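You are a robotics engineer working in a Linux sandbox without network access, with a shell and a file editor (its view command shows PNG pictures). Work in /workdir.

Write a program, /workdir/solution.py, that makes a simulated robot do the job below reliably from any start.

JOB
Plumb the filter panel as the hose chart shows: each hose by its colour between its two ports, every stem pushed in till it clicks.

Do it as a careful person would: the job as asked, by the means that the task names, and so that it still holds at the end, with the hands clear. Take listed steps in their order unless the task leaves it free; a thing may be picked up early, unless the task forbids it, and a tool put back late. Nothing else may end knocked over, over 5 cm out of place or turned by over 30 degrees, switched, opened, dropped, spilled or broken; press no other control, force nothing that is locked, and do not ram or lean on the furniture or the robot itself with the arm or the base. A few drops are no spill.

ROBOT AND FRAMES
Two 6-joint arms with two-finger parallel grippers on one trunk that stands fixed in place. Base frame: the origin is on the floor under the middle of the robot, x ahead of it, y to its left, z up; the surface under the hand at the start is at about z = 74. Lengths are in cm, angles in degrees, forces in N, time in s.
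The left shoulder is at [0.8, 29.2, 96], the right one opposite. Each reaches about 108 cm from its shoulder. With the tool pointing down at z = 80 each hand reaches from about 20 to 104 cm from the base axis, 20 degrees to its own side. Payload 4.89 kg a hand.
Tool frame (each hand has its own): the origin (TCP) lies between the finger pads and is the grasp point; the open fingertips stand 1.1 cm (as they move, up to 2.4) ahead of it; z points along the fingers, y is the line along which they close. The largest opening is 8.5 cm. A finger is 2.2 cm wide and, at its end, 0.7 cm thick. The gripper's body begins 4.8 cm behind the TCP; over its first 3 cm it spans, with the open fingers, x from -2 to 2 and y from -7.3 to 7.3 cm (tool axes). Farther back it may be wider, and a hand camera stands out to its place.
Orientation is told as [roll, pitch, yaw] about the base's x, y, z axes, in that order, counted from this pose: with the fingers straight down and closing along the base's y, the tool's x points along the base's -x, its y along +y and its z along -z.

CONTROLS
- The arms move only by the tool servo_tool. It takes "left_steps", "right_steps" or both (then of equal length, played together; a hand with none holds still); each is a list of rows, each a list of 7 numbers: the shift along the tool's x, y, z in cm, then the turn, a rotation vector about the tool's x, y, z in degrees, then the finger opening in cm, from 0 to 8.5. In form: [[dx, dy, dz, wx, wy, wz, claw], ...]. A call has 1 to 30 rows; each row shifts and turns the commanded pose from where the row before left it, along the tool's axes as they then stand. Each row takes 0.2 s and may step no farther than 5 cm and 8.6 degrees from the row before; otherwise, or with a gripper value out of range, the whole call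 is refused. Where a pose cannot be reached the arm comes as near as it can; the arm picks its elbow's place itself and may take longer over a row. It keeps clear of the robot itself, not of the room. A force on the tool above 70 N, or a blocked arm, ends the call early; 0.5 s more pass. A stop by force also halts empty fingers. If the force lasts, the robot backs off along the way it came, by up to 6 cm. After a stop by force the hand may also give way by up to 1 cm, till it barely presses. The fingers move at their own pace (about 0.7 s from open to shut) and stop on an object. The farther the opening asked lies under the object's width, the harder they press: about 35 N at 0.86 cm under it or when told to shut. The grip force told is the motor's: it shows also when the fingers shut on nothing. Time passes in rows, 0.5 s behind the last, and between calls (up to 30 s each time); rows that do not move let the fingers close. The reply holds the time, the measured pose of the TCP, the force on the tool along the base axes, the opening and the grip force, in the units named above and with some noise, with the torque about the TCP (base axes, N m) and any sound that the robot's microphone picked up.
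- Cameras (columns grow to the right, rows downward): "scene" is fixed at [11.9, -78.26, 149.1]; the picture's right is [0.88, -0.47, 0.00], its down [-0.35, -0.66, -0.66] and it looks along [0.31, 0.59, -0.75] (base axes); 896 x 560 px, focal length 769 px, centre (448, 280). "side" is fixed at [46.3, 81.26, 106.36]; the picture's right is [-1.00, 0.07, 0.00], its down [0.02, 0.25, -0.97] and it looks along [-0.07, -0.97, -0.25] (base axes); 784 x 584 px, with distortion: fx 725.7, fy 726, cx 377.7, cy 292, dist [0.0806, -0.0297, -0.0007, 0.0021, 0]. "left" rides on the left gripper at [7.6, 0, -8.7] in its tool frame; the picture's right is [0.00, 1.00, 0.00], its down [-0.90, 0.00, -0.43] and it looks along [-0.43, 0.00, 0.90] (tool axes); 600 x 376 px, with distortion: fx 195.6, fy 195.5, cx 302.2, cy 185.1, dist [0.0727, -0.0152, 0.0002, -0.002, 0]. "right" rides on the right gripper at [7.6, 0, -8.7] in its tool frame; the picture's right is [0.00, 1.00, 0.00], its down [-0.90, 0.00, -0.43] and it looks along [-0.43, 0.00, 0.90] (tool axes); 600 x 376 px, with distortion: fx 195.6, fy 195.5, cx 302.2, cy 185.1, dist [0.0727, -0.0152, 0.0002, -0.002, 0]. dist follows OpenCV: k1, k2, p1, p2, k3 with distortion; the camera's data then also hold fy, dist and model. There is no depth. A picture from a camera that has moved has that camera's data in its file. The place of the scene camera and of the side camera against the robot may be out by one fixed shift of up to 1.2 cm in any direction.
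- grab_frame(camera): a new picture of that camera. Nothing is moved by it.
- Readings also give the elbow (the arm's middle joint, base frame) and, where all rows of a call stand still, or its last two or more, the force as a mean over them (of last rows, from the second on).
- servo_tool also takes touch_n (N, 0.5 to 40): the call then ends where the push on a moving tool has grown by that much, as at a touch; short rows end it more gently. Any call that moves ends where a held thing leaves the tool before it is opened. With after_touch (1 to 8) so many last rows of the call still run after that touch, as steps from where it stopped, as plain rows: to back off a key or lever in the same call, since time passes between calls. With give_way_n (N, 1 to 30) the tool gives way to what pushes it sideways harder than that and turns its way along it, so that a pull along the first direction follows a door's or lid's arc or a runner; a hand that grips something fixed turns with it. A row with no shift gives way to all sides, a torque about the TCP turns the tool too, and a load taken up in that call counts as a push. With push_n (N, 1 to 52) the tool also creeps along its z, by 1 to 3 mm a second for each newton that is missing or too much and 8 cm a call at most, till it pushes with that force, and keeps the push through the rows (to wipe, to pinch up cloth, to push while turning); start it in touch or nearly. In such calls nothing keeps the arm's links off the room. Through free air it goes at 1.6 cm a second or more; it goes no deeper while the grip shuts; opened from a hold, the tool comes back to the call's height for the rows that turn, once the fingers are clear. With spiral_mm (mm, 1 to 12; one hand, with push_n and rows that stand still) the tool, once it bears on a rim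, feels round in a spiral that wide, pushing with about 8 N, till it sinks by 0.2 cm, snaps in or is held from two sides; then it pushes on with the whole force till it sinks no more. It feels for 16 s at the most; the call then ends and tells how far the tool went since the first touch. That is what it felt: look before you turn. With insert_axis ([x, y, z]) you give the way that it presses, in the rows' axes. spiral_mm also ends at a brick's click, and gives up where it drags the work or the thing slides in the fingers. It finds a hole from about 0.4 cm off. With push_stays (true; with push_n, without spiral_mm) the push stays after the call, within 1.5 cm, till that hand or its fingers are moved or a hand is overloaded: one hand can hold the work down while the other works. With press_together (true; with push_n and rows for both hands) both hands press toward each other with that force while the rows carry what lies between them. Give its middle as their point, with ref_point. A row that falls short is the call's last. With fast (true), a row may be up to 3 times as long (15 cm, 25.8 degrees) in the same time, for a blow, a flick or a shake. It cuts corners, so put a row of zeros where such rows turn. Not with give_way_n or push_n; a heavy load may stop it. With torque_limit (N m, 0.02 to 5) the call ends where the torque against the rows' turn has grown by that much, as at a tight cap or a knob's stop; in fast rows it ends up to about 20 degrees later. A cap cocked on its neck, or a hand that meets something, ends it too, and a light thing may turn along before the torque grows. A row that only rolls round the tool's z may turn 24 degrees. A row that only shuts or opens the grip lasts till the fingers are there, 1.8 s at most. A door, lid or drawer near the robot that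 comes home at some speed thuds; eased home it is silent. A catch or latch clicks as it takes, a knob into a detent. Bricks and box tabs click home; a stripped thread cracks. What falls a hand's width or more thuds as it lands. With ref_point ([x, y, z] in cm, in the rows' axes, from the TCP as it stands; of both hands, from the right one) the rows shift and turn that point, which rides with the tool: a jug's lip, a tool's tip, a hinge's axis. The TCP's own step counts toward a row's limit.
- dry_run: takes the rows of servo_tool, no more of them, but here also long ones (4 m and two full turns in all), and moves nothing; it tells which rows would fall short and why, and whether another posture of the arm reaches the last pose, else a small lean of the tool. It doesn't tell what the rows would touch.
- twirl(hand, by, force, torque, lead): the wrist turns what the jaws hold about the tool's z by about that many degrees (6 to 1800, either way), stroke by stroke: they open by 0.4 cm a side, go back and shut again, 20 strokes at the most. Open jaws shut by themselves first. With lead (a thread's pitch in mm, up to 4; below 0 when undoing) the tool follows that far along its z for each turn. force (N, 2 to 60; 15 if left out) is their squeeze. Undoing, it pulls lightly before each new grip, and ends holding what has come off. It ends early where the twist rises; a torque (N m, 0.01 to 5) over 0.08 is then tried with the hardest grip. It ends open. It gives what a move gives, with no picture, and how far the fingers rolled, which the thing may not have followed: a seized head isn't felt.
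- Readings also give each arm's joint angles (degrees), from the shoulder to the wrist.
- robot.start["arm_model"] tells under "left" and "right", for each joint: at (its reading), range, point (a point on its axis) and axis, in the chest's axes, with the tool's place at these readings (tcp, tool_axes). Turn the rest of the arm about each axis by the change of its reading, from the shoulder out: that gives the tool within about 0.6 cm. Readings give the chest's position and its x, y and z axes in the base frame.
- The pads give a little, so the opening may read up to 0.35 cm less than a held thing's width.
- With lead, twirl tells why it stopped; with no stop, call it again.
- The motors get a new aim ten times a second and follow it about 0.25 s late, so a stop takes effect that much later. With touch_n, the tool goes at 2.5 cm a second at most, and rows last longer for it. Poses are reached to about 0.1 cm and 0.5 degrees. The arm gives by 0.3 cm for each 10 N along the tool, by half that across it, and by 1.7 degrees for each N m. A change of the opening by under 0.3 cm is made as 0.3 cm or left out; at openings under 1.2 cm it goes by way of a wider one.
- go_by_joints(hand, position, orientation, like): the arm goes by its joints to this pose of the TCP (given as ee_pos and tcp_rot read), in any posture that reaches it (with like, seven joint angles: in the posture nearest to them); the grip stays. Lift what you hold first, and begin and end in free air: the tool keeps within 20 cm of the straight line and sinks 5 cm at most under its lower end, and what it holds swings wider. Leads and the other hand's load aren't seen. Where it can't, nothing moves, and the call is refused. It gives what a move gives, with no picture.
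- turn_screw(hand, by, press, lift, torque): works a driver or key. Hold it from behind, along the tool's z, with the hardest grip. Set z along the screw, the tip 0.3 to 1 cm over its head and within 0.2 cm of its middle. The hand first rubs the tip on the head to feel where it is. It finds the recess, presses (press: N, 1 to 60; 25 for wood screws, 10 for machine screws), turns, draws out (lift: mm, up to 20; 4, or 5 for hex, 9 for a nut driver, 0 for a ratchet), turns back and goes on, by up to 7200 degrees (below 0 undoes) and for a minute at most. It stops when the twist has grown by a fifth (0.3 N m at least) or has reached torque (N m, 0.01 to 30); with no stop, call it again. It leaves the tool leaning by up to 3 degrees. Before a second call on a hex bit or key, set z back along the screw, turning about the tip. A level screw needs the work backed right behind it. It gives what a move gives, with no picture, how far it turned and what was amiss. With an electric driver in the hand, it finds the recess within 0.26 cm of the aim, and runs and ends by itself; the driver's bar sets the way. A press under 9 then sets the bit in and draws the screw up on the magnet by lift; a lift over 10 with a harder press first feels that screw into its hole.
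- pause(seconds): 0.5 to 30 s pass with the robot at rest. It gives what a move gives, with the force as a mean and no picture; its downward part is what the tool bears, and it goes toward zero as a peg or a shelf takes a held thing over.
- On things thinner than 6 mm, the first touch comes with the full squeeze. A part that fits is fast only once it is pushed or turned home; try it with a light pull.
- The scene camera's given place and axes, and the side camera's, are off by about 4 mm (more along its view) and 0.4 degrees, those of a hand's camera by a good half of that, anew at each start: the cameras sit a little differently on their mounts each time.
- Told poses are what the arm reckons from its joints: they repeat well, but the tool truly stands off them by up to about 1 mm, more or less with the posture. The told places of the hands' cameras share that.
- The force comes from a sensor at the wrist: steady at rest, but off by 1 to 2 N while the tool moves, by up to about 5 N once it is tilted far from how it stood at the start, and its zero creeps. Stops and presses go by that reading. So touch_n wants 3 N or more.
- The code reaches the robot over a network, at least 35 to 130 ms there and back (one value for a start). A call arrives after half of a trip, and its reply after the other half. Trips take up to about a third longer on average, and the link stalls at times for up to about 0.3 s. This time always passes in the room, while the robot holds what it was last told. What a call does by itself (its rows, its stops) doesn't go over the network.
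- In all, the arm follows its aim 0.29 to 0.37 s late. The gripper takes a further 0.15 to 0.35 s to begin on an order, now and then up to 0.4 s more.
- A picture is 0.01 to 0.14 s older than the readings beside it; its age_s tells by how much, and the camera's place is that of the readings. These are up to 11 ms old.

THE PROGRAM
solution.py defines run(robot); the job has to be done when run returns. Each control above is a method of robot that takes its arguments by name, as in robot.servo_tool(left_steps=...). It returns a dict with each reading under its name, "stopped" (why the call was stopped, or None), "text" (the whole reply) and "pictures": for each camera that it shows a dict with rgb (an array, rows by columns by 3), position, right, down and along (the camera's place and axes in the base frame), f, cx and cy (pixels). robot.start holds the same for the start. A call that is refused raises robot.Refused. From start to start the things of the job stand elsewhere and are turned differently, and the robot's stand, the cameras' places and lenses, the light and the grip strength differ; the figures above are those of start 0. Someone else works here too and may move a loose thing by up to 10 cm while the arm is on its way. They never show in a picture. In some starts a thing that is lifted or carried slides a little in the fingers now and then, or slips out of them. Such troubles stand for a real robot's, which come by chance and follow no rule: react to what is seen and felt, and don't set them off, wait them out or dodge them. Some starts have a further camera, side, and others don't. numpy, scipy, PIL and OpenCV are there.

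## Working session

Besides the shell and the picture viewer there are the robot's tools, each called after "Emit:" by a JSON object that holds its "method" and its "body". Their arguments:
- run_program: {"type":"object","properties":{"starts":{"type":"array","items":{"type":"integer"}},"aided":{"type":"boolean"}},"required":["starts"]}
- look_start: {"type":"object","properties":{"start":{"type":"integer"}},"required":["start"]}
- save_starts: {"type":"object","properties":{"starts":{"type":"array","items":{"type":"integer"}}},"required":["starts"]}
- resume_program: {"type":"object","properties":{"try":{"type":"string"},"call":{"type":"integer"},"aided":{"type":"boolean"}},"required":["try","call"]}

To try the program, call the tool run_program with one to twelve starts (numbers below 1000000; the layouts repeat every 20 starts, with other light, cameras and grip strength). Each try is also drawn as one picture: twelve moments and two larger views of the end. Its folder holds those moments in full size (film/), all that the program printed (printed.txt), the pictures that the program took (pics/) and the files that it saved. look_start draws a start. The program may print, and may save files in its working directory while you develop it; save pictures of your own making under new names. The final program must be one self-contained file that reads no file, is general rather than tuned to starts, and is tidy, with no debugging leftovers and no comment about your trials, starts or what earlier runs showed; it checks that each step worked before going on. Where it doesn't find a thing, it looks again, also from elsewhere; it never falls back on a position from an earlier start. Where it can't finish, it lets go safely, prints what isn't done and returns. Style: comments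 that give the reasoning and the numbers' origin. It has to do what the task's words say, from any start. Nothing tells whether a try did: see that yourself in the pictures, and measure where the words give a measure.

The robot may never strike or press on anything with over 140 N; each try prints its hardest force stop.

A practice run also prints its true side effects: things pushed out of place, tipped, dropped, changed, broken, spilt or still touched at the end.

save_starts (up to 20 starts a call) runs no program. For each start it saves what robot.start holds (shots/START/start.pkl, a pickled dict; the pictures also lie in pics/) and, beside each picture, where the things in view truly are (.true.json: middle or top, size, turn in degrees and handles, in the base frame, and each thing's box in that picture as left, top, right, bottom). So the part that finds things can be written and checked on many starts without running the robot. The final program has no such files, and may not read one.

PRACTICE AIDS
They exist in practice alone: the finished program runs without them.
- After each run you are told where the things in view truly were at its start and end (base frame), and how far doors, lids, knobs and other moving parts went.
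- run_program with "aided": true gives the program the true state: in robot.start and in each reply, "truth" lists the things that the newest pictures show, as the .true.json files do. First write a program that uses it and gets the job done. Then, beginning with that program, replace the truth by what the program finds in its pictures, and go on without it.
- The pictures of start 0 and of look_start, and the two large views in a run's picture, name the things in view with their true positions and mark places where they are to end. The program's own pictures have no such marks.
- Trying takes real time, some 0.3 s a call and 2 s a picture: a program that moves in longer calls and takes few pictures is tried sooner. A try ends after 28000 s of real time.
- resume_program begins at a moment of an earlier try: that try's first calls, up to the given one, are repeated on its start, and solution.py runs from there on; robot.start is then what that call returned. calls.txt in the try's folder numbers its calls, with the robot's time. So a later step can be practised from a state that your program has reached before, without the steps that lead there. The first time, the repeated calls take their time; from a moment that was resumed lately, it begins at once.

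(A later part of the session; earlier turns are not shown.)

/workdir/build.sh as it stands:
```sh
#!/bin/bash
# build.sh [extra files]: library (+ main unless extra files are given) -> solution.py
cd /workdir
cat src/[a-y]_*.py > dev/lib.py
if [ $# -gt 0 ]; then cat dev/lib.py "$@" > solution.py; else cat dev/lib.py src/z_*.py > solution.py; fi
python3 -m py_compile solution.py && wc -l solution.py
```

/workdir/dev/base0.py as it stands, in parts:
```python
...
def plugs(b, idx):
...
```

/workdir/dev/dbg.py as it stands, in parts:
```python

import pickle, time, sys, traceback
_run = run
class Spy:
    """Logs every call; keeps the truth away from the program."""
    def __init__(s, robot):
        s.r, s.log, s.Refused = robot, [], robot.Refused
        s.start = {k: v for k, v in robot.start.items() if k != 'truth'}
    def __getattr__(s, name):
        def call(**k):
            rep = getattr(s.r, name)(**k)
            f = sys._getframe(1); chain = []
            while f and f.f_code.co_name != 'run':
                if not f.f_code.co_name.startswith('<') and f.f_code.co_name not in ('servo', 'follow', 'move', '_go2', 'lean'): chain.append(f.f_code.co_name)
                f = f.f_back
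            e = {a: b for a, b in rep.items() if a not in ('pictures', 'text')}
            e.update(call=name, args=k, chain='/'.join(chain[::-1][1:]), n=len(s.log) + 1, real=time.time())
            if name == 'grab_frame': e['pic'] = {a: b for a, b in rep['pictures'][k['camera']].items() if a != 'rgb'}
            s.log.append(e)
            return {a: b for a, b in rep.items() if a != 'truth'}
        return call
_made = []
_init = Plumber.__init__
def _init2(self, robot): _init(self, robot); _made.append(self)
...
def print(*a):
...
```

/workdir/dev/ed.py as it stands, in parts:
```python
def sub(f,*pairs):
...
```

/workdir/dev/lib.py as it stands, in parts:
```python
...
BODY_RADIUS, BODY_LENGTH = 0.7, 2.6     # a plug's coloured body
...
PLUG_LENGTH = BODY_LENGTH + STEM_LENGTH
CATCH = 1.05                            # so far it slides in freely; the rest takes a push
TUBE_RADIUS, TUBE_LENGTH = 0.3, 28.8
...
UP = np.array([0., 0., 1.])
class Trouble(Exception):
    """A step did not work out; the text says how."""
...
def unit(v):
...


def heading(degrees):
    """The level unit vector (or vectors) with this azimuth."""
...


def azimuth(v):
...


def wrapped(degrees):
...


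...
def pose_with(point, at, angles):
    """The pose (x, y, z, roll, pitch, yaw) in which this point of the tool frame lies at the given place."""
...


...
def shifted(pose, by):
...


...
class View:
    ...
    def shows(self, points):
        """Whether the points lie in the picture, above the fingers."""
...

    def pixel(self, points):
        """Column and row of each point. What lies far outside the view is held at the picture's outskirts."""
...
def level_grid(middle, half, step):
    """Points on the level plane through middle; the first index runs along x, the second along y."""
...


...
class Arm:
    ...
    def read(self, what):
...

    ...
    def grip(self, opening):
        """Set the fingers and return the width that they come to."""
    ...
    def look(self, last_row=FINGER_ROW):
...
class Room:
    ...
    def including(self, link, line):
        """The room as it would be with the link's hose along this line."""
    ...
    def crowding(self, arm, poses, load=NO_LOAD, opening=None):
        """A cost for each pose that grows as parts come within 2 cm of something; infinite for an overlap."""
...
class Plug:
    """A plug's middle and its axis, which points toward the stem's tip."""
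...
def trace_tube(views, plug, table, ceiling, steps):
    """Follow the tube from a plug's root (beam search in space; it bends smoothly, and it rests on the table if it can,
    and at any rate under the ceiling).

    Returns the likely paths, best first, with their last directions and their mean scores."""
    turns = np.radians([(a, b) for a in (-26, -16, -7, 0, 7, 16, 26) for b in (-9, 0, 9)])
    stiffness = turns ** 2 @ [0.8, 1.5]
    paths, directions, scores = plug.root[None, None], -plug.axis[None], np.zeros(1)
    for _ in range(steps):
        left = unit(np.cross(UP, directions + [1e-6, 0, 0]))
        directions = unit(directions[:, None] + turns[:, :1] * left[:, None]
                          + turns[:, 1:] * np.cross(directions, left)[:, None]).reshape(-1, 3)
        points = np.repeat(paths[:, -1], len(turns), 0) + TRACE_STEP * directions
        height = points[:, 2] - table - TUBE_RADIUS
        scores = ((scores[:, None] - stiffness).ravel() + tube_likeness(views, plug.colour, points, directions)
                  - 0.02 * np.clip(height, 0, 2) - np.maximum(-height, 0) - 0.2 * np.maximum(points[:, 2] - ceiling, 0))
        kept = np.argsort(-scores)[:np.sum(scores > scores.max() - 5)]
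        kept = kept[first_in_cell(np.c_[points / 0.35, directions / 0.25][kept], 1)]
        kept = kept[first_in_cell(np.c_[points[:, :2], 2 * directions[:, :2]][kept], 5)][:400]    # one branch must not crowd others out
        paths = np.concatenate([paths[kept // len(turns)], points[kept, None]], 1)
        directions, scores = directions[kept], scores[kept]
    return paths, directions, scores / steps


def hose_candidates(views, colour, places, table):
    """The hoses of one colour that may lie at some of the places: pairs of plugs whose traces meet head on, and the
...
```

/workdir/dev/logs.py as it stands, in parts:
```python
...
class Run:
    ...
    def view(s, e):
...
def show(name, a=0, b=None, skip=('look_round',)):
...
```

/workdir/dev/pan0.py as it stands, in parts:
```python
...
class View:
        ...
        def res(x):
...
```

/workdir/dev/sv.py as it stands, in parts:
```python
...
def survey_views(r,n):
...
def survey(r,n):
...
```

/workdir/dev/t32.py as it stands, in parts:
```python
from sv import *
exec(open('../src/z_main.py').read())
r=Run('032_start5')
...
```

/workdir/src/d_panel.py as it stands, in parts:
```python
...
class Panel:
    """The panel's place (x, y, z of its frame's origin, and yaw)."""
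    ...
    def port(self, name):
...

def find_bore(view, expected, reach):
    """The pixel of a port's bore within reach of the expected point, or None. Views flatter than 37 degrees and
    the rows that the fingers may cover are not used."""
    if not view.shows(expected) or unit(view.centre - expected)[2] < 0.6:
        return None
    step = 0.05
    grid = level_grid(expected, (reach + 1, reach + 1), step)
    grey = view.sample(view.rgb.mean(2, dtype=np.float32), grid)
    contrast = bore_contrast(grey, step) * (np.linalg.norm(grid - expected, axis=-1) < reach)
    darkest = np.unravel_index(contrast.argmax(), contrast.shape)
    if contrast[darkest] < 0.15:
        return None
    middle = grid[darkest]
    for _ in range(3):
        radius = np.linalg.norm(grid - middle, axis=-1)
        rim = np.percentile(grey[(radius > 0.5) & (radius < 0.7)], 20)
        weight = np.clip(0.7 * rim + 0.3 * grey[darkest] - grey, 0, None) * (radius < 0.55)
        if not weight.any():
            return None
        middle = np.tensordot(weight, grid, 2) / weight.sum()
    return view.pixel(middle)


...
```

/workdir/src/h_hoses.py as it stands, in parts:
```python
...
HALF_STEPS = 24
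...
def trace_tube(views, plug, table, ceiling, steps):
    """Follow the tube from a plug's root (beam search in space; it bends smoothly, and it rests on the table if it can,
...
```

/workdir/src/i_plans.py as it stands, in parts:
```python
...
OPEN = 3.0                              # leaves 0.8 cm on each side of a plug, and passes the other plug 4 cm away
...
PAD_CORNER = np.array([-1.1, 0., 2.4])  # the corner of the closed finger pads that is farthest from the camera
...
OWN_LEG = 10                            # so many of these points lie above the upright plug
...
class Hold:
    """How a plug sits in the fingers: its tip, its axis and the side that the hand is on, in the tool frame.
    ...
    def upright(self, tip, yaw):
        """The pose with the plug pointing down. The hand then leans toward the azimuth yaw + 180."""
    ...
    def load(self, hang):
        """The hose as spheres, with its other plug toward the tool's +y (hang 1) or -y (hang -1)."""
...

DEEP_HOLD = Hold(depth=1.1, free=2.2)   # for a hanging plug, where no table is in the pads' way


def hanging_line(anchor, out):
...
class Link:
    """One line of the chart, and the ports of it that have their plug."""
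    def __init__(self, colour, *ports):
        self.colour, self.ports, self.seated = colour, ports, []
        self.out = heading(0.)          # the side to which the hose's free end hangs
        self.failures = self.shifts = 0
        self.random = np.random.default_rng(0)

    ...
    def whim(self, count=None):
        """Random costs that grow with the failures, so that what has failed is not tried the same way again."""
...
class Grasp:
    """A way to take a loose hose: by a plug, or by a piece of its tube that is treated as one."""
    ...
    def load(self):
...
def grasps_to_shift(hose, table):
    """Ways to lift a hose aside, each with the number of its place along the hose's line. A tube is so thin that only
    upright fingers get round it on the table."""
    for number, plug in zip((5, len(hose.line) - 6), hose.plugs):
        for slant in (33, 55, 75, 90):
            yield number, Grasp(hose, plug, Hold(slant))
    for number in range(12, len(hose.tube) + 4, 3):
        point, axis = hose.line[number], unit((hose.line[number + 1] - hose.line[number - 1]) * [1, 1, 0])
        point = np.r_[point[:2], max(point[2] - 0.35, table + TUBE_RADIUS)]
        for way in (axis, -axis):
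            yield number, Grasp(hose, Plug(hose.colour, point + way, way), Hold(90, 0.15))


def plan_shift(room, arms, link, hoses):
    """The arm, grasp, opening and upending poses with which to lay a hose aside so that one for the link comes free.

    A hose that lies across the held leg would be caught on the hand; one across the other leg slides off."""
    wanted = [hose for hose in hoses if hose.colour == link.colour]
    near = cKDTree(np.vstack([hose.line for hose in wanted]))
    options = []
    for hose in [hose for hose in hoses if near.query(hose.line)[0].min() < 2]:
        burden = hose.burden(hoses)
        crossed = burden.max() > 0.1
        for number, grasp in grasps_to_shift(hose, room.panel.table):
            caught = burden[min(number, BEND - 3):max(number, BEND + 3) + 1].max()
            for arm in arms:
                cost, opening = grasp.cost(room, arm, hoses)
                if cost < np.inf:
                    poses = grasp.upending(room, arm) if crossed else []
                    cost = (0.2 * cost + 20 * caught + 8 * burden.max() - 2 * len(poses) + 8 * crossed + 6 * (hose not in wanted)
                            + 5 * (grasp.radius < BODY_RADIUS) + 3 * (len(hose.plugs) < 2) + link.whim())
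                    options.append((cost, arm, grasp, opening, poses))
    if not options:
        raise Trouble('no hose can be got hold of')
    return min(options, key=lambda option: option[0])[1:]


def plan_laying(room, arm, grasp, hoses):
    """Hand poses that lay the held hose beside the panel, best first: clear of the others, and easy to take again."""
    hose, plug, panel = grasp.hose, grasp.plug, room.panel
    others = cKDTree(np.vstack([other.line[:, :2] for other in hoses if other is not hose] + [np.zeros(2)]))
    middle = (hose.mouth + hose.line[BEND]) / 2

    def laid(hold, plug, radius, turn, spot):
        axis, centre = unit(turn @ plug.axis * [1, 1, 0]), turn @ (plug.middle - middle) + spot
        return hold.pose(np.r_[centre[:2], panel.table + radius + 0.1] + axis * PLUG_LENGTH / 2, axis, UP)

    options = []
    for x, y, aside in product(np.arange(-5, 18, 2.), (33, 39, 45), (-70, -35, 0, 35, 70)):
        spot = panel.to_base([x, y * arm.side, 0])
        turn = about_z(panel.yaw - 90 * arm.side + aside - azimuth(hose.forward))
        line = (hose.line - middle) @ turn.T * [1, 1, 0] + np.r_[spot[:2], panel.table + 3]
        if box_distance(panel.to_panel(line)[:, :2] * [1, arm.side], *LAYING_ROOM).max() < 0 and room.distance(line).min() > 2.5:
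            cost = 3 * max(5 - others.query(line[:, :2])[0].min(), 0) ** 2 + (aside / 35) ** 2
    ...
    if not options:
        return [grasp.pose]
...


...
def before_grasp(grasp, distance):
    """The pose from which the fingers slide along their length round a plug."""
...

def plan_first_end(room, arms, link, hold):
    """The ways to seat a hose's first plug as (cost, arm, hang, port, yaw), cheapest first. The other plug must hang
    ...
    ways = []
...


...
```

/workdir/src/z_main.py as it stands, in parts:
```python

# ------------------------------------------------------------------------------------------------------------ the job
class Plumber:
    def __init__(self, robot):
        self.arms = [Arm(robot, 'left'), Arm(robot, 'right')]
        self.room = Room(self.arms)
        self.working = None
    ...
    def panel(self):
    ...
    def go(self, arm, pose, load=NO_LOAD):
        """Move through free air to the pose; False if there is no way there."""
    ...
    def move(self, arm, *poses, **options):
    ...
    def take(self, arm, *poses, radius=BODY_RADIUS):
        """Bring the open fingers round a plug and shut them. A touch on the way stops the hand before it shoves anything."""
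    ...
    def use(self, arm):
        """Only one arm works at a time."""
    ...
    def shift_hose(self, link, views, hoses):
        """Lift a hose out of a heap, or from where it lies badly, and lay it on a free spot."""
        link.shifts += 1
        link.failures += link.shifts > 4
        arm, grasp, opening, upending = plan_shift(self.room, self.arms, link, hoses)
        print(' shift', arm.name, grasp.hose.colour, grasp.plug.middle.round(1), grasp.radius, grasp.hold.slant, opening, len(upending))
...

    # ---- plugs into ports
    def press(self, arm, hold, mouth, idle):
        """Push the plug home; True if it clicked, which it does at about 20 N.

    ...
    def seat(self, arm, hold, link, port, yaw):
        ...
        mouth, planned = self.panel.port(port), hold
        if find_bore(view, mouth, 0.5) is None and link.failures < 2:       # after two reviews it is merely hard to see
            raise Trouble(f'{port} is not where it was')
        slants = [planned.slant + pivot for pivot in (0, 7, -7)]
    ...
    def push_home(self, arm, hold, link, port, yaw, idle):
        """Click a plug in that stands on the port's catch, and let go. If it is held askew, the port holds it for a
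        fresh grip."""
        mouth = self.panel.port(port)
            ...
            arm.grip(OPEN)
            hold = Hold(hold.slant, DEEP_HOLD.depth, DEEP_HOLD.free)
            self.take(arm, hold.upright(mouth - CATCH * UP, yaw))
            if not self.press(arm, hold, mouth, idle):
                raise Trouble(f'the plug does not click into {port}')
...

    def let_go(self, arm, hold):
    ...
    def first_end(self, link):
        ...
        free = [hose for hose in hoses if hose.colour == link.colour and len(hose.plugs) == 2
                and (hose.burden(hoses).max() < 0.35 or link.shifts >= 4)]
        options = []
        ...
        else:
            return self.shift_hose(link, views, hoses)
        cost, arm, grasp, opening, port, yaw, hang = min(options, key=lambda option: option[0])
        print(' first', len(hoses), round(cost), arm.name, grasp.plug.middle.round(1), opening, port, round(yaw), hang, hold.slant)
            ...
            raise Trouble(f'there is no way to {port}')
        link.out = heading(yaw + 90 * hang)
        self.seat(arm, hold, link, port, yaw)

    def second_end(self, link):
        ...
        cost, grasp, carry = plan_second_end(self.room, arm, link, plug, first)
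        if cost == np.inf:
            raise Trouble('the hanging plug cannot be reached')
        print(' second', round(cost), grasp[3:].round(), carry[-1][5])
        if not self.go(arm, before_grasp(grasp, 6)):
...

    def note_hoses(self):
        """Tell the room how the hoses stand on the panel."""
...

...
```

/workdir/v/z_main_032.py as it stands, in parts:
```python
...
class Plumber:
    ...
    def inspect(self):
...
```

View /workdir/v/a.png

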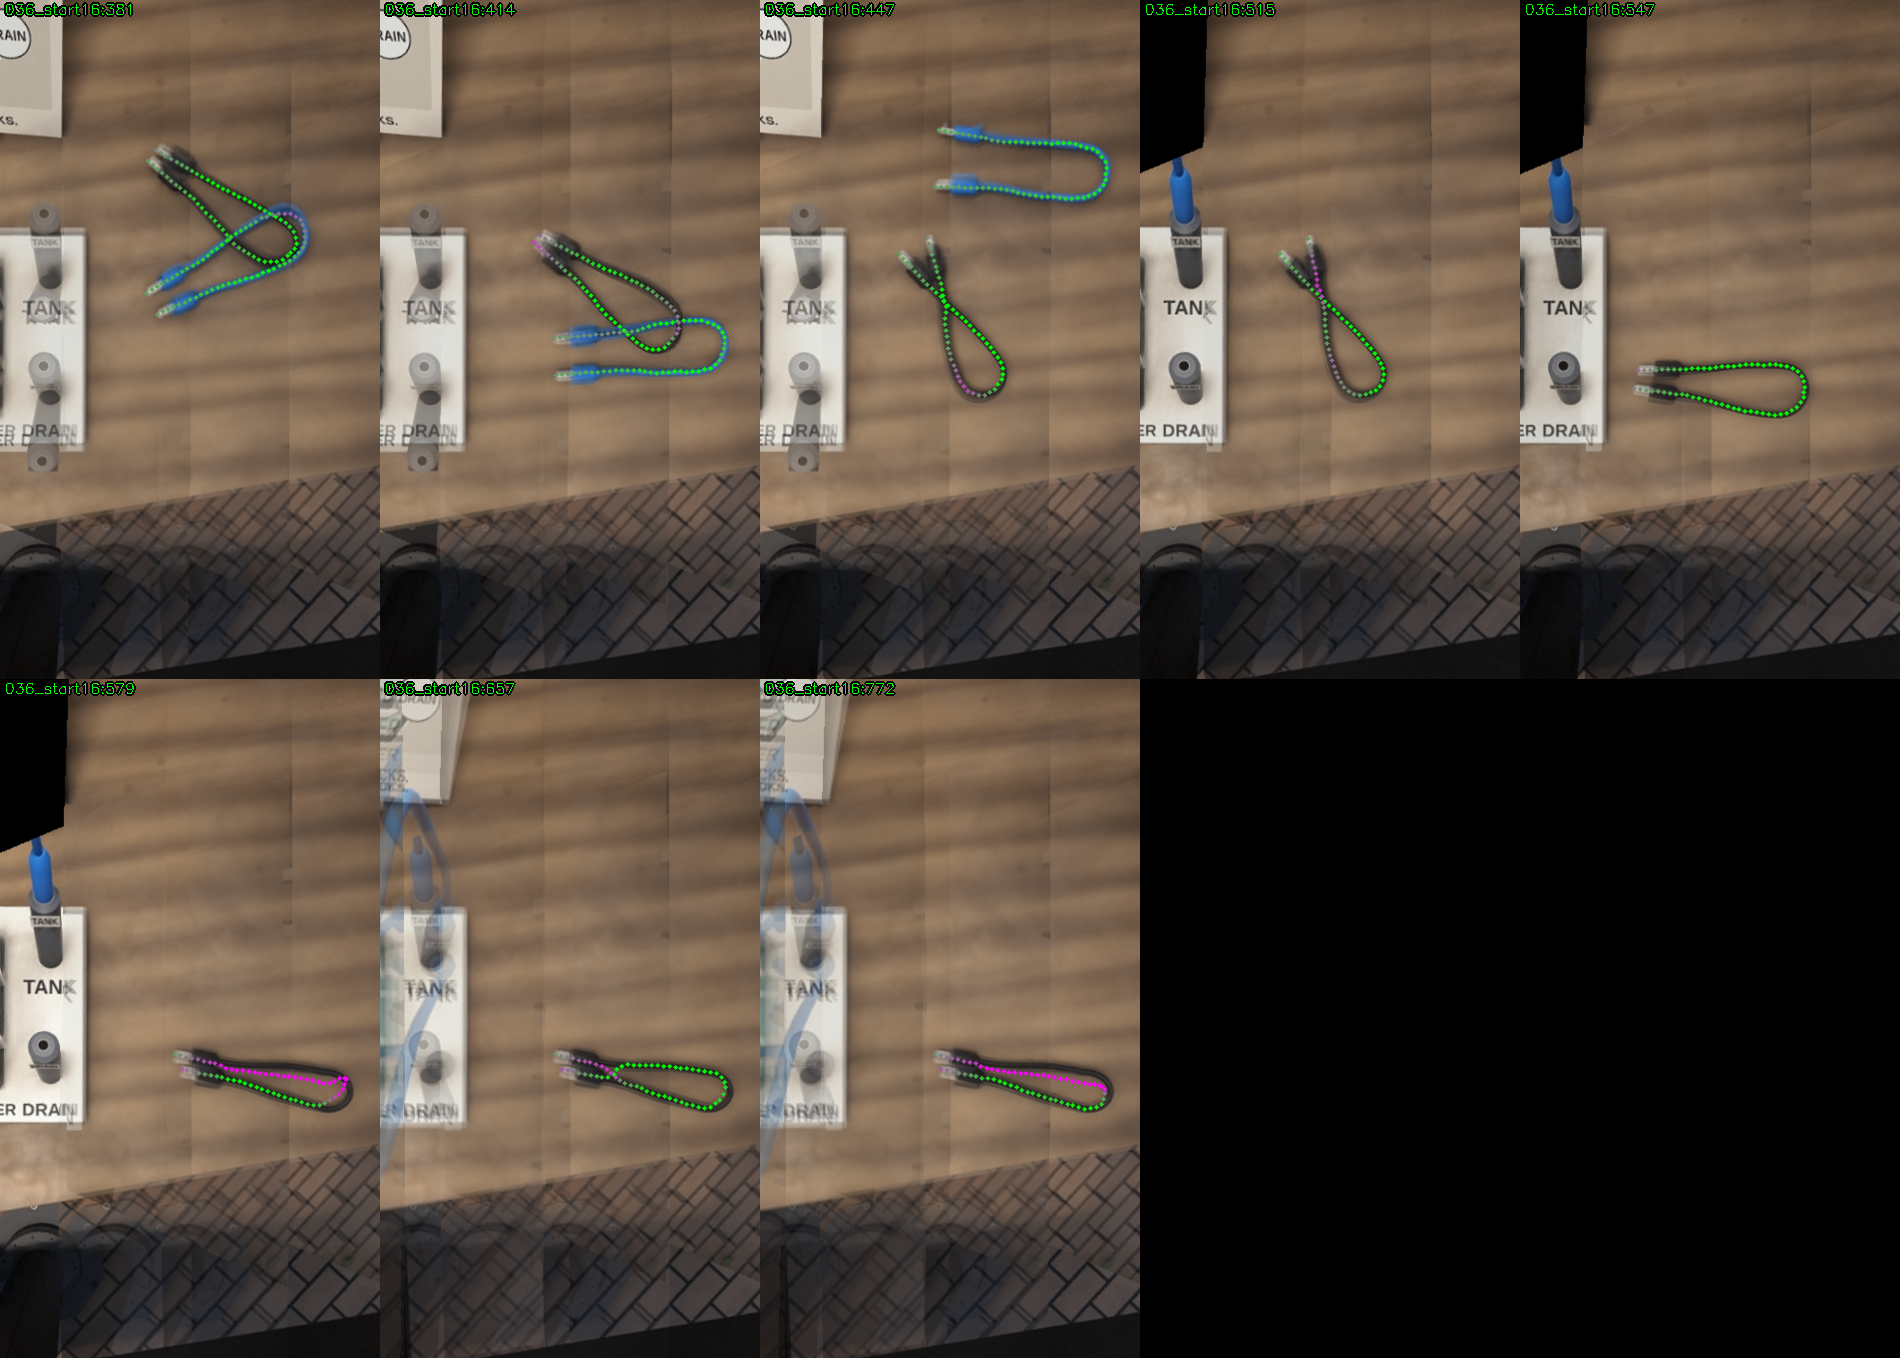

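```bash
cd /workdir/dev && python3 - <<'E'
from sv import *
r=Run('036_start16'); es,V,H,sd=survey(r,580); h=H[0]; print((h.line[::3,2]-r.P.table).round(1)); ims=[]
for e,v in zip(es,V):
    im=cv2.imread(e['file']); c=v.pixel(h.line.mean(0)).astype(int); x0,y0=np.clip(c-[80,60],0,[440,256])
    im=cv2.resize(im[y0:y0+120,x0:x0+160],None,fx=3,fy=3,interpolation=cv2.INTER_CUBIC)
    for q in h.line[::2]: cv2.circle(im,tuple(((v.pixel(q)-[x0,y0]+.5)*3).astype(int)),1,(0,255,0),-1)
    ims.append(im)
cv2.imwrite('/tmp/a.png',np.vstack([np.hstack(ims[:3]),np.hstack(ims[3:6])]))
E
```

```text
[1.1 0.8 0.6 0.4 0.3 0.4 0.4 0.4 0.5 1.  1.5 2.4 3.3 3.4 3.2 2.9 2.4 2.  1.6 1.2 1.  0.8]
```

View /tmp/a.png

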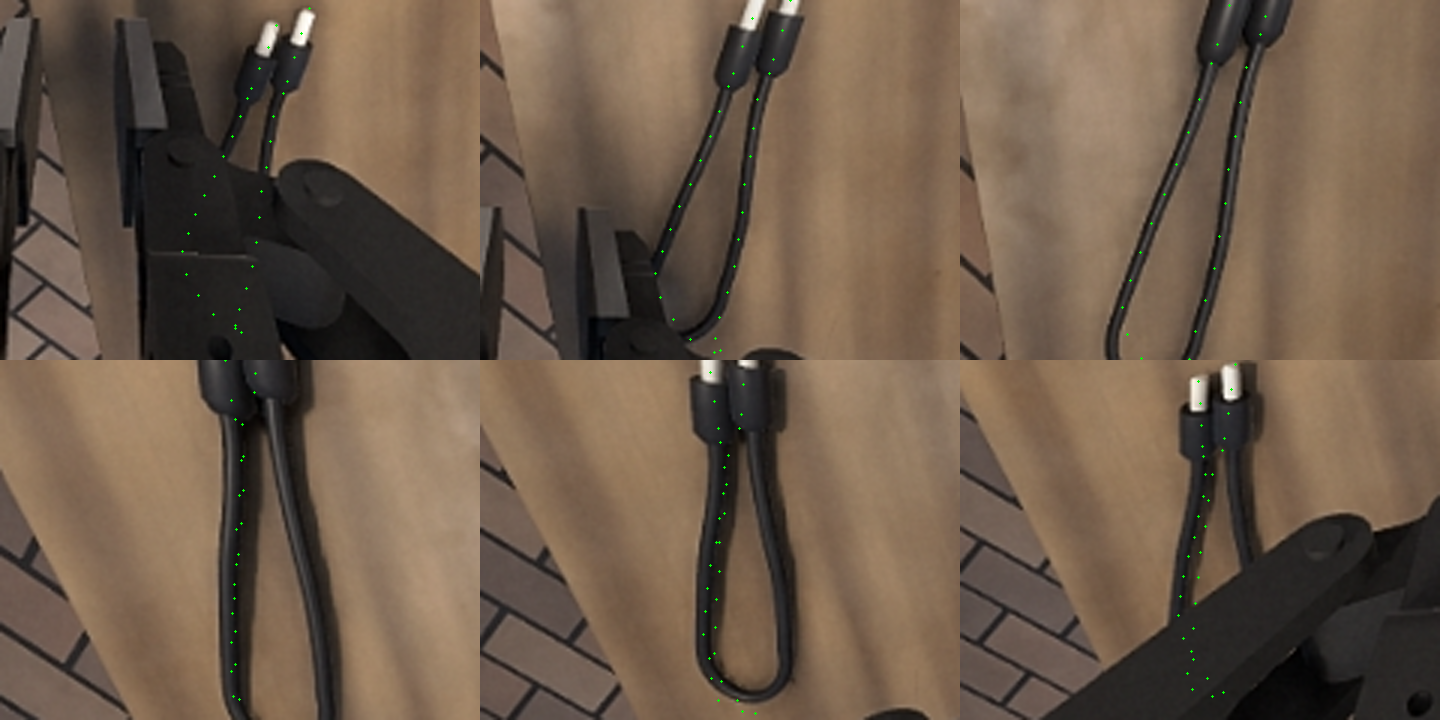

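```bash
cd /workdir/dev && cat t36.py | head -30; python3 - <<'E'
from sv import *
import lib,inspect
src=inspect.getsource(lib.trace_tube)
r=Run('036_start16')
for pen in ('0.02 * np.clip(height, 0, 2)','0.05 * np.clip(height, 0, 3)','0.09 * np.clip(height, 0, 2)','0.5 * np.clip(height, 0, 3)'):
    exec(src.replace('0.02 * np.clip(height, 0, 2)',pen),lib.__dict__)
    for n in (580,658,773):
        es=survey_views(r,n); V=[r.view(e) for e in es]
        places=np.vstack([level_grid([44,-36,r.P.table+z],(8,8),0.3).reshape(-1,3) for z in (0.7,1.6)])
        H=[h for h in hose_candidates(V,'black',places,r.P.table) if len(h.plugs)==2]
        print(pen,n,[(round(float(h.score),2),round(float(h.tube[:,2].max()-r.P.table),1),[p.axis[2].round(2).item() for p in h.plugs]) for h in H])
E
```

```text
from t10 import *
from multiprocessing import Pool
def places(P,sd):
    g=np.concatenate([level_grid([0,sd*30,z-7.25],(36,24),0.3).reshape(-1,3) for z in (0.7,1.5)])
    return P.to_base(g[(np.abs(g[:,0])>8.5)|(np.abs(g[:,1])>15)])
def one(a):
    i,h=a; d=load(i); P=d['panel']; sd=1 if h=='left' else -1
    V=d[h]['views'][1:]; t=time.time()
    H=search_hoses(V,places(P,sd),P.table)
    pickle.dump(H,open(f'/tmp/s{i}{h}.pkl','wb'))
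    return f'{i}{h[0]} {time.time()-t:.0f}s '+' '.join(f'{x.colour[:3]}{len(x.plugs)}:{x.score:.1f}'+(f'({x.burden(H).max():.1f})' if x.burden(H).max()>0 else '') for x in H)
if __name__=='__main__':
  with Pool(2) as p: print('\n'.join(s for s in p.map(one,[(i,h) for i in range(20) for h in ('left','right')]) if '(' in s or '1:' in s or s.count(':')!=(4 if 'l ' in s[:4] else 3)))
0.02 * np.clip(height, 0, 2) 580 [(0.6, 3.5, [0.14, -0.1])]
0.02 * np.clip(height, 0, 2) 658 [(0.72, 3.2, [0.14, -0.09])]
0.02 * np.clip(height, 0, 2) 773 [(0.63, 3.2, [0.12, -0.09])]
0.05 * np.clip(height, 0, 3) 580 [(0.65, 3.2, [0.14, -0.1])]
0.05 * np.clip(height, 0, 3) 658 [(0.68, 3.2, [0.14, -0.09])]
0.05 * np.clip(height, 0, 3) 773 [(0.61, 3.2, [0.12, -0.09])]
0.09 * np.clip(height, 0, 2) 580 [(0.59, 1.3, [0.14, -0.1])]
0.09 * np.clip(height, 0, 2) 658 [(0.66, 3.2, [0.14, -0.09])]
0.09 * np.clip(height, 0, 2) 773 [(0.59, 1.4, [0.12, -0.09])]
0.5 * np.clip(height, 0, 3) 580 [(0.67, 1.2, [0.14, -0.1])]
0.5 * np.clip(height, 0, 3) 658 [(0.68, 1.4, [0.14, -0.09])]
0.5 * np.clip(height, 0, 3) 773 [(0.64, 1.2, [0.12, -0.09])]
```

```bash
cd /workdir/dev && awk -F'[][]' '$2>=296 && $2<=395' ../runs/036_start10/lines.txt | grep -v -E 'review.*True -0|tap|panel|cands|hanging|final' | cut -c1-150; python3 logs.py 036_start10 300 303;  python3 logs.py 036_start10 338 353 | cut -c1-190; echo; awk -F'[][]' '$2>=165 && $2<=232' ../runs/036_start4/lines.txt | grep -v -E 'review.*True -0|tap|panel|cands|hanging|final' | cut -c1-150; python3 logs.py 036_start4 187 191 | cut -c1-220
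```

```text
[296]    feel [-0.15 -0.21 -1.09] : it sank and bears again, or is
[297]     lean [ 0.    0.   -1.08] [-2. -1. 10.] 1.43
[298]     lean [ 0.06  0.01 -1.2 ] [-3.  0. 18.] 1.43
[299]     lean [ 0.05  0.02 -1.61] [-2. -2. 15.] 1.43
[300]    push [ 0.04  0.02 -1.6 ] snap
[302]  ## yellow hose PUMP OUT - MEMBRANE IN True 469
[302] yellow hose PUMP OUT - MEMBRANE IN: the left arm has no way back
[304]  ## yellow hose PUMP OUT - MEMBRANE IN False 472
[307]    found 0.62 [60.1  -9.76 81.29 11.92]
[316]    review FEED True 0.09654423766993148
[316]    review PUMP OUT False None
[316]  ## yellow hose PUMP OUT - MEMBRANE IN True 485
[325]  second 12 [  3. -42. 128.] 15.000000000000014
[335]    rim [-0.01 33.  ] [ 0. -2.  2.]
[337]    feel [ 0.07  0.06 -1.12] ): it sank and bears again, or i
[338]     lean [ 0.05  0.02 -1.13] [-6. -1. 13.] 1.43
[339]     lean [ 0.08  0.02 -1.14] [-3. -1. 19.] 1.43
[340]     lean [ 0.12  0.04 -1.15] [-3. -1. 23.] 1.43
[341]     lean [ 0.15  0.04 -1.43] [ 0. -2. 26.] 1.41
[342]     lean [ 0.19  0.04 -1.61] [-3. -2. 30.] 1.41
[343]    push [ 0.14  0.02 -1.61] 
[348]     lean [-0.01  0.02 -1.05] [-5. -1. 14.] 1.41
[349]     lean [ 0.03  0.04 -1.07] [-3. -1. 19.] 1.41
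[350]     lean [ 0.09  0.05 -1.14] [-2. -0. 24.] 1.41
[351]     lean [ 0.11  0.06 -1.44] [-3. -1. 24.] 1.41
[352]     lean [ 0.11  0.08 -1.6 ] [-3.  0. 28.] 1.41
[353]    push [ 0.06  0.06 -1.61] 
[353] yellow hose PUMP OUT - MEMBRANE IN: the plug does not click into PUMP OUT
[358]  ## yellow hose PUMP OUT - MEMBRANE IN False 566
[361]    found 0.69 [60.14 -9.67 81.29 12.85]
[373]    review PUMP OUT False None
[373]  ## yellow hose PUMP OUT - MEMBRANE IN True 585
[380]  second 18 [  1. -43. 138.] 29.999999999999993
[390]    rim [-0.13 33.  ] [-0. -1.  2.]
[392]    feel [ 0.05  0.05 -1.12] ): it sank and bears again, or i
[393]     lean [ 0.05  0.03 -1.13] [-3. -2. 12.] 1.43
[394]     lean [ 0.09  0.09 -1.17] [-4. -3. 20.] 1.43
[395]     lean [ 0.07  0.04 -1.66] [-10.  -2.  20.] 1.41
300 first_end/seat/push_home/press l 1  t=465.8 [ 65.8  -16.06  84.19  -0.4  -33.8   57.  ] F [1. 2. 2.] w 1.43  
301 end/seat/push_home/let_go/grip l 1  t=467.1 [ 65.79 -16.06  84.17  -0.4  -33.7   57.  ] F [-0.  2.  1.] w 2.99  
302 irst_end/seat/push_home/let_go l 5  t=468.9 [ 63.29 -19.87  88.11  -0.5  -33.8   57.  ] F [-0.  3.  1.] w 2.99  
303 recover/grip l 1  t=470.4 [ 63.31 -19.83  88.12  -0.4  -33.7   57.  ] F [-0.  3.  1.] w 2.99  
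338 econd_end/seat/push_home/press r 1  t=529.2 [ 53.51 -11.17  84.92  -0.6  -34.6   14.7 ] F [-6. -3. 15.] w 1.43  
339 econd_end/seat/push_home/press r 1  t=530.1 [ 53.5  -11.17  84.9   -0.7  -35.1   14.7 ] F [-3. -3. 21.] w 1.43  
340 econd_end/seat/push_home/press r 1  t=531.0 [ 53.51 -11.16  84.88  -0.7  -35.4   14.7 ] F [-3. -3. 25.] w 1.43  
341 econd_end/seat/push_home/press r 1  t=532.0 [ 53.52 -11.16  84.6   -0.8  -35.7   14.7 ] F [ 0. -4. 28.] w 1.41  
342 econd_end/seat/push_home/press r 1  t=532.9 [ 53.56 -11.16  84.42  -0.8  -35.7   14.7 ] F [-3. -4. 31.] w 1.41  
343 econd_end/seat/push_home/press r 1  t=533.9 [ 53.6  -11.16  84.44  -0.7  -34.5   14.7 ] F [-0. -2.  3.] w 1.41  
344 second_end/seat/push_home/grip r 1  t=535.3 [ 53.6  -11.16  84.44  -0.6  -34.5   14.7 ] F [-0. -2.  2.] w 2.99  
345 second_end/seat/push_home/take r 2 {'touch_n': 6} t=536.4 [ 53.5  -11.25  85.03   0.   -32.8   14.9 ] F [-0. -1.  2.] w 2.99  
346 d_end/seat/push_home/take/grip r 1  t=538.1 [ 53.5  -11.26  85.06   0.   -32.8   14.9 ] F [ 0. -2.  2.] w 1.41  
347 push_home/take/check_hold/look 388_right.png [([63.0, 3.2, 81.7], 1), ([50.9, 6.6, 81.7], 2), ([66.8, -14.4, 81.7], 1), ([54.7, -10.9, 82.2], 2), ([65.6, -8.6, 81.7], 2), ([53.4, -5.1, 8
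348 econd_end/seat/push_home/press r 1  t=539.3 [ 53.51 -11.25  85.04   0.   -33.2   14.9 ] F [-5. -3. 16.] w 1.41  
349 econd_end/seat/push_home/press r 1  t=540.2 [ 53.51 -11.24  85.01   0.   -33.7   14.9 ] F [-3. -3. 21.] w 1.41  
350 econd_end/seat/push_home/press r 1  t=541.1 [ 53.54 -11.24  84.94   0.   -34.    14.9 ] F [-2. -2. 25.] w 1.41  
351 econd_end/seat/push_home/press r 1  t=542.1 [ 53.56 -11.23  84.64   0.   -34.    14.9 ] F [-3. -3. 26.] w 1.41  
352 econd_end/seat/push_home/press r 1  t=543.0 [ 53.54 -11.22  84.47   0.1  -34.3   14.9 ] F [-3. -2. 30.] w 1.41  
353 econd_end/seat/push_home/press r 1  t=544.0 [ 53.58 -11.21  84.48   0.   -33.2   14.9 ] F [-0. -1.  5.] w 1.41  

[184]  survey 1 [('yellow', 2, 1.0), ('yellow', 1, 0.1)]
[184]  shift left yellow [56.3 18.8 74.7] 0.7 33 3.0 2
[188]    pick [56.23 18.76 74.68] [-0.94 -0.34  0.  ]
[189] yellow hose CARBON OUT - PUMP IN: the fingers met something on their way
[191]  ## yellow hose CARBON OUT - PUMP IN False 303
[194]    found 0.71 [57.59 -4.7  81.18 -8.8 ]
[206]    review CARBON OUT False None
[206]    review PUMP IN False None
[206]  ## yellow hose CARBON OUT - PUMP IN True 318
[224]  survey 1 [('yellow', 2, 1.0), ('yellow', 1, 0.0)]
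[224]  shift left yellow [56.2 18.8 74.7] 0.7 33 3.0 0
[228]    pick [56.24 18.77 74.68] [-0.94 -0.34  0.  ]
187 first_end/shift_hose/pick/go l 12  t=297.8 [58.62 19.63 81.45  0.2  56.6  20.5 ] F [ 1.  2. -0.] w 3.0  
188 ift_hose/pick/look_closer/look 218_left.png [([64.9, 6.5, 81.7], 1), ([54.8, 14.1, 81.7], 1), ([60.8, 12.0, 76.3], 98), ([53.9, 8.2, 81.7], 1), ([64.0, 0.6, 81.7], 2)]
189 first_end/shift_hose/pick/take l 11 {'touch_n': 6} t=300.8 [58.56 19.62 77.49 -0.2  57.2  20.2 ] F [1. 1. 2.] w 3.0  ): the force on the tool changed by as much as was asked; the commanded pose now l
190 recover/grip l 1  t=301.7 [58.56 19.61 77.5   0.   57.1  20.4 ] F [2. 2. 1.] w 3.0  
191 recover l 3  t=303.0 [60.9  20.49 82.14  0.   57.   20.4 ] F [2. 2. 0.] w 3.0  
```

```bash
cd /workdir/dev && cat > t45.py <<'E'
from logs import *
import sys,re
for d in sorted(sum([glob.glob(f'/workdir/runs/{p}_start*') for p in sys.argv[1:]],[])):
    r=Run(os.path.basename(d)); out=[]; seq=[]
    for l in open(d+'/lines.txt'):
        if ' lean ' in l:
            a=re.findall(r'\[([^\]]*)\]',l); seq.append((float(a[1].split()[2]),float(a[2].split()[2])))
        if ' push ' in l and seq:
            out.append(('' if 'snap' in l else 'NO')+(f'{seq[-2][1]:.0f}' if len(seq)>1 else '-')+f'/{len(seq)}'+(f'({seq[-1][0]})' if seq[-1][0]<-1.72 else '')); seq=[]
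    print(os.path.basename(d)[:3],os.path.basename(d)[9:],max(e.get('left_gripper_force',0) for e in r.log),*out)
E
python3 t45.py 034 036
```

```text
034 1 41.4 18/3 18/3 18/3 27/5(-1.74) 18/3 18/3 27/5(-1.87) 18/3 20/3 18/3 18/3 24/4 14/2 18/3
034 5 31.5 18/3 19/3 18/3 16/3(-1.74) 16/3 17/3 18/3 27/5(-1.84) 13/2 13/2 14/2 21/3 15/2 24/4
036 10 38.3 13/2 14/2 18/3 22/4(-1.76) 18/3 18/3 18/3 NO26/5 NO24/5 20/3 12/2 19/3 18/3 18/3 24/4(-1.87) 17/3
036 12 35.5 14/2 13/2 18/3 18/3 24/5(-2.15) 19/3 17/3 20/3 24/4(-1.82) 24/4(-1.81) 18/3 14/3
036 13 42.4 17/3 16/3 18/3 17/3 16/3 16/3 21/4 17/3 18/3 17/3 17/3 18/3 18/3 21/4
036 14 44.3 20/3 18/3 17/3 17/3 18/3 18/3 16/3 14/2 18/3 17/3 15/2 13/2 16/2 14/2
036 16 39.7 15/2 14/2 17/3 18/3 18/3 18/3 18/3 17/3 19/3 18/3 14/2 13/2
036 18 39.5 13/2 14/2 17/3 18/3 17/3 24/4 18/3 18/3 19/3 17/3 15/2 24/4(-1.82) 15/2 18/3
036 4 35.4 17/3 13/2 18/3 11/2 18/3 12/2 16/3 22/4 18/3 19/3 13/2 11/2 14/2 12/2
036 7 45.5 18/3 10/3 18/3 14/2 16/3 16/3 16/3 17/3 23/4 17/3 18/3 17/3 17/3
```

```bash
cd /workdir && python3 - <<'E'
import sys; sys.path.insert(0,'dev')
from ed import *
sub('src/h_hoses.py',("0.02 * np.clip(height, 0, 2)","0.05 * np.clip(height, 0, 3)"))
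sub('src/d_panel.py',('''def find_bore(view, expected, reach):
    """The pixel of a port's bore within reach of the expected point, or None. Views flatter than 37 degrees and
    the rows that the fingers may cover are not used."""
    if not view.shows(expected) or unit(view.centre - expected)[2] < 0.6:
        return None
''','''def looks_into(view, mouth):
    """Whether a port is in the picture, and seen steeply enough (37 degrees) for its bore to show."""
    return view.shows(mouth) and unit(view.centre - mouth)[2] > 0.6


def find_bore(view, expected, reach):
    """The pixel of a port's bore within reach of the expected point, or None."""
    if not looks_into(view, expected):
        return None
'''))
sub('src/i_plans.py',
('''DEEP_HOLD = Hold(depth=1.1, free=2.2)   # for a hanging plug, where no table is in the pads' way
''','''DEEP_HOLD = Hold(depth=1.1, free=2.2)   # for a hanging plug, where no table is in the pads' way
PUSHING_HOLD = Hold(depth=1.65, free=PLUG_LENGTH + 0.1)     # round the tube, with the pads' corners on the plug's back
'''),
('''along the hose's line. A tube is so thin that only
    upright fingers get round it on the table."""''','''along the hose's line. A tube is so thin that the
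    fingertips have to touch the table to get round it."""'''),
('''        point = np.r_[point[:2], max(point[2] - 0.35, table + TUBE_RADIUS)]
        for way in (axis, -axis):
            yield number, Grasp(hose, Plug(hose.colour, point + way, way), Hold(90, 0.15))
''','''        point = np.r_[point[:2], max(point[2] - 0.25, table + TUBE_RADIUS)]
        for way, slant in product((axis, -axis), (90, 65)):
            yield number, Grasp(hose, Plug(hose.colour, point + way, way), Hold(slant, TUBE_RADIUS + 0.05))
'''),
('''            for arm in arms:
                cost, opening = grasp.cost(room, arm, hoses)
                if cost < np.inf:
                    poses''','''            # On a tube the hold is less sure than on a plug, the more so at a slant or above the table.
            unsure = 0 if grasp.plug in hose.plugs else 5 + 0.2 * (90 - grasp.hold.slant) + 3 * (grasp.plug.middle[2] - room.panel.table)
            for arm in arms:
                cost, opening = grasp.cost(room, arm, hoses)
                if cost < np.inf:
                    poses'''),
("+ 5 * (grasp.radius < BODY_RADIUS) + 3 *","+ unsure + 3 *"),
('''def plan_laying(''','''def plan_spreading(room, arms, hose):
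    """The arm and pose that put shut fingers on the table between a hose's legs, as near to the plugs as they fit in."""
    gaps = (hose.tube[::-1] - hose.tube)[:HALF_STEPS - 4]
    number = 1 + np.flatnonzero(np.r_[True, np.linalg.norm(gaps[1:-1, :2], axis=1) < 2.6])[-1]
    spot = np.r_[hose.tube[number, :2] + gaps[number, :2] / 2, room.panel.table]
    poses = [pose_with(PAD_CORNER * UP, spot, [0, 0, wrapped(azimuth(gaps[number]) + turn)]) for turn in (90, -90)]
    options = [(room.crowding(arm, [pose], opening=OPEN)[0], arm, pose) for arm in arms for pose in poses]
    cost, arm, pose = min(options, key=lambda option: option[0])
    return (arm, pose) if cost < np.inf else None


def plan_laying('''),
('''def plan_first_end(''','''def plan_rehanging(room, arm, link, tube, port):
    """Poses that take a hanging leg by its tube, lift its plug over the posts and let it down on the planned side."""
    anchor, hold, options = room.panel.port(port), DEEP_HOLD, []
    room = room.including(link, hanging_line(anchor, 0 * UP)[:OWN_LEG])
    for number, side in product((6, 9, 12), heading(azimuth(tube[0] - anchor) + np.arange(-90, 91, 15))):
        axis = unit(tube[number - 2] - tube[number + 2])
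        tip = tube[number] + 3 * axis
        grasp = hold.pose(tip, axis, side)
        drop = hold.pose(np.r_[anchor[:2], tip[2] + 1] + 6 * link.planned_out, -UP, side + link.planned_out)
        poses = [before_grasp(grasp, 6), grasp, shifted(grasp, 4.5 * UP), shifted(drop, 3.5 * UP), drop, before_grasp(drop, 6)]
        options.append((room.crowding(arm, poses, opening=OPEN).sum() + link.whim(), poses))
    return min(options, key=lambda option: option[0])


def plan_first_end('''),
("""        self.out = heading(0.)          # the side to which the hose's free end hangs
""","""        self.out = self.planned_out = heading(0.)       # the side to which the hose's free end hangs, and was meant to
"""),
)
sub('src/z_main.py',
("if find_bore(view, mouth, 0.5) is None and link.failures < 2:       # after two reviews it is merely hard to see\n",
 "if looks_into(view, mouth) and find_bore(view, mouth, 0.5) is None and link.failures < 2:       # later on it is put down to glare\n"),
('''        link.shifts += 1
        link.failures += link.shifts > 4
''',''),
('''    # ---- plugs into ports
''','''    def spread_legs(self, arm, pose):
        """Open the fingers between a hose's legs. The table's friction keeps its plugs apart."""
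        self.use(arm)
        arm.grip(0.)
        if not self.go(arm, shifted(pose, 4 * UP)):
            raise Trouble('there is no way to the hose')
        arm.move(shifted(pose, -0.1 * UP), step=0.4, touch_n=5)
        arm.grip(4.2)
        self.move(arm, shifted(pose, 6 * UP))

    def make_ready(self, link, views, hoses, free):
        """Do something about a hose whose plugs cannot be taken as it lies. A finger needs 2.9 cm between two plugs."""
        link.shifts += 1
        link.failures += link.shifts > MOST_SHIFTS
        for hose in free:
            if np.linalg.norm(hose.plugs[0].body - hose.plugs[1].body) < 2.9 and link.shifts % 3:
                if plan := plan_spreading(self.room, self.arms, hose):
                    print(' spread', plan[1].round(1))
                    return self.spread_legs(*plan)
        self.shift_hose(link, views, hoses)

    # ---- plugs into ports
'''),
("or link.shifts >= 4)]","or link.shifts >= MOST_SHIFTS)]"),
("            return self.shift_hose(link, views, hoses)\n        cost","            return self.make_ready(link, views, hoses, free)\n        cost"),
("link.out = heading(yaw + 90 * hang)","link.out = link.planned_out = heading(yaw + 90 * hang)"),
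('''        if cost == np.inf:
            raise Trouble('the hanging plug cannot be reached')
''','''        if cost == np.inf:
            return self.rehang(link, plug, views)
'''),
('''    def note_hoses(self):''','''    def rehang(self, link, plug, views):
        """Bring a hanging plug out of a gap that is too narrow for the fingers. Higher up, at its tube, there is room."""
        link.failures += 1
        tube = trace_tube(views, plug, self.panel.table, np.inf, 14)[0][0]
        plans = {arm: plan_rehanging(self.room, arm, link, tube, link.seated[0]) for arm in self.arms}
        arm = min(plans, key=lambda arm: plans[arm][0])
        cost, (start, grasp, *carry, end) = plans[arm]
        print(' rehang', arm.name, round(cost, 1), grasp.round(1), carry[-1].round(1))
        self.use(arm)
        arm.grip(OPEN)
        if cost == np.inf or not self.go(arm, start):
            raise Trouble('the hanging plug cannot be reached')
        self.take(arm, grasp, radius=TUBE_RADIUS)
        self.move(arm, *carry, step=1.2)
        link.out = link.planned_out
        arm.grip(OPEN)
        self.move(arm, end)

    def note_hoses(self):'''),
('''        """Click a plug in that stands on the port's catch, and let go. If it is held askew, the port holds it for a
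        fresh grip."""''','''        """Click a plug in that stands on the port's catch, and let go. If it is held askew or slides in the fingers, the
        port holds it while they move up to push on its back."""'''),
('''            hold = Hold(hold.slant, DEEP_HOLD.depth, DEEP_HOLD.free)
            self.take(arm, hold.upright(mouth - CATCH * UP, yaw))
''','''            hold = PUSHING_HOLD
            self.take(arm, hold.upright(mouth - CATCH * UP, yaw), radius=TUBE_RADIUS)
'''),
("# ------------------------------------------------------------------------------------------------------------ the job\n","# ------------------------------------------------------------------------------------------------------------ the job\nMOST_SHIFTS = 6                         # of loose hoses, for one link\n\n\n"),
)
open('dev/res.py','w').write('''

import pickle
def restore(robot, name, seated=(), outs={}, working=0):
    d = pickle.load(open(f'/workdir/runs/{name}/log.pkl', 'rb'))
    class R:
        start = d['start']; Refused = robot.Refused
        def __getattr__(s, k): return getattr(robot, k)
    p = Plumber(R())
    p.room.panel, p.room.chart = Panel(d['panel']), d['chart']
    rep = robot.pause(seconds=0.5)
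    for a in p.arms:
        a.mount = d['mounts'][a.name]; a.reading = rep; a.opening = 0. if a.read('gripper_force') > 5 else min(8.5, float(a.read('grip_width')))
    p.links = [Link(*l) for l in [('red', 'FEED', 'SEDIMENT IN'), ('yellow', 'SEDIMENT OUT', 'CARBON IN'), ('yellow', 'CARBON OUT', 'PUMP IN'),
        ('yellow', 'PUMP OUT', 'MEMBRANE IN'), ('blue', 'PURE', 'METER IN'), ('blue', 'METER OUT', 'TANK'), ('black', 'WASTE', 'DRAIN')]]
    for k in seated:
        if isinstance(k, int): p.links[k].seated = list(p.links[k].ports)
        else: next(l for l in p.links if k in l.ports).seated.append(k)
    for k, v in outs.items(): p.links[k].out = p.links[k].planned_out = heading(float(v))
    p.working = p.arms[working]; p.note_hoses()
    return p
''')
open('rb.sh','w').write('''#!/bin/bash
# rb.sh experiment.py : build for resume_program
cd /workdir
python3 -c "
s=open('src/z_main.py').read(); open('dev/main_norun.py','w').write(s[:s.index('def run(robot)')])"
./build.sh dev/main_norun.py dev/res.py $1 dev/dbg.py
''')
E
chmod +x rb.sh; cat > dev/x2.py <<'E'
def run(robot):
    p = restore(robot, '036_start10', [0, 1, 2, 'MEMBRANE IN'], {3: 0}, 1); a = p.arms[1]
    a.grip(OPEN); mouth = p.panel.port('PUMP OUT'); idle = a.read('ft_force')
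    p.take(a, PUSHING_HOLD.upright(mouth - CATCH * UP, 15), radius=TUBE_RADIUS)
    p.press(a, PUSHING_HOLD, mouth, idle); a.look(); p.let_go(a, PUSHING_HOLD); a.look()
E
./rb.sh dev/x2.py
```

```text
1774 solution.py
```

Emit:
{"method": "resume_program", "body": {"try": "036_start10", "call": 343, "aided": true}}

```text
start 10: the program ran to its end; ended at 550 s after 15 calls; force stops 0; side effects: none; picture: runs/037_start10/film.png
truly, at the start (base frame, cm): red hose middle [49.6, 29.4, 74.7]; red hose plug middle [45.7, 21.0, 74.7], turned -39.0 degrees; red hose plug middle [42.0, 24.1, 74.8], turned -64.0 degrees; yellow hose middle [54.9, 26.6, 74.4]; yellow hose plug middle [55.4, 17.7, 74.7], turned -169.0 degrees; yellow hose plug middle [57.3, 18.0, 74.7], turned 8.0 degrees; yellow hose middle [61.3, 27.6, 74.4]; yellow hose plug middle [61.6, 18.4, 74.7], turned 21.0 degrees; yellow hose plug middle [65.3, 19.5, 74.7], turned 18.0 degrees; yellow hose middle [73.9, 27.1, 74.4]; yellow hose plug middle [69.7, 19.0, 74.7], turned -9.0 degrees; yellow hose plug middle [73.6, 18.0, 74.7], turned 160.0 degrees; blue hose middle [49.6, -46.4, 74.4]; blue hose plug middle [47.8, -37.5, 74.7], turned 9.0 degrees; blue hose plug middle [51.8, -37.5, 74.7], turned 168.0 degrees; blue hose middle [56.5, -49.5, 74.5]
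truly, at the end (base frame, cm): red hose middle [57.0, 4.5, 90.3]; red hose plug middle [63.0, 3.2, 81.7], turned 96.0 degrees; red hose plug middle [50.9, 6.6, 81.7], turned 102.0 degrees; yellow hose middle [60.6, -11.6, 89.8]; yellow hose plug middle [66.8, -14.4, 81.7], turned -126.0 degrees; yellow hose plug middle [54.7, -10.9, 81.7], turned 112.0 degrees; yellow hose middle [60.1, -6.1, 89.2]; yellow hose plug middle [65.6, -8.6, 81.7], turned -40.0 degrees; yellow hose plug middle [53.4, -5.1, 81.7], turned -120.0 degrees; yellow hose middle [58.1, 0.0, 89.7]; yellow hose plug middle [64.3, -2.7, 81.7], turned -127.0 degrees; yellow hose plug middle [52.2, 0.8, 81.7], turned 129.0 degrees; blue hose middle [49.6, -46.4, 74.4]; blue hose plug middle [47.8, -37.5, 74.7], turned 9.0 degrees; blue hose plug middle [51.8, -37.5, 74.7], turned 168.0 degrees; blue hose middle [56.5, -49.5, 74.5]
real 32
```

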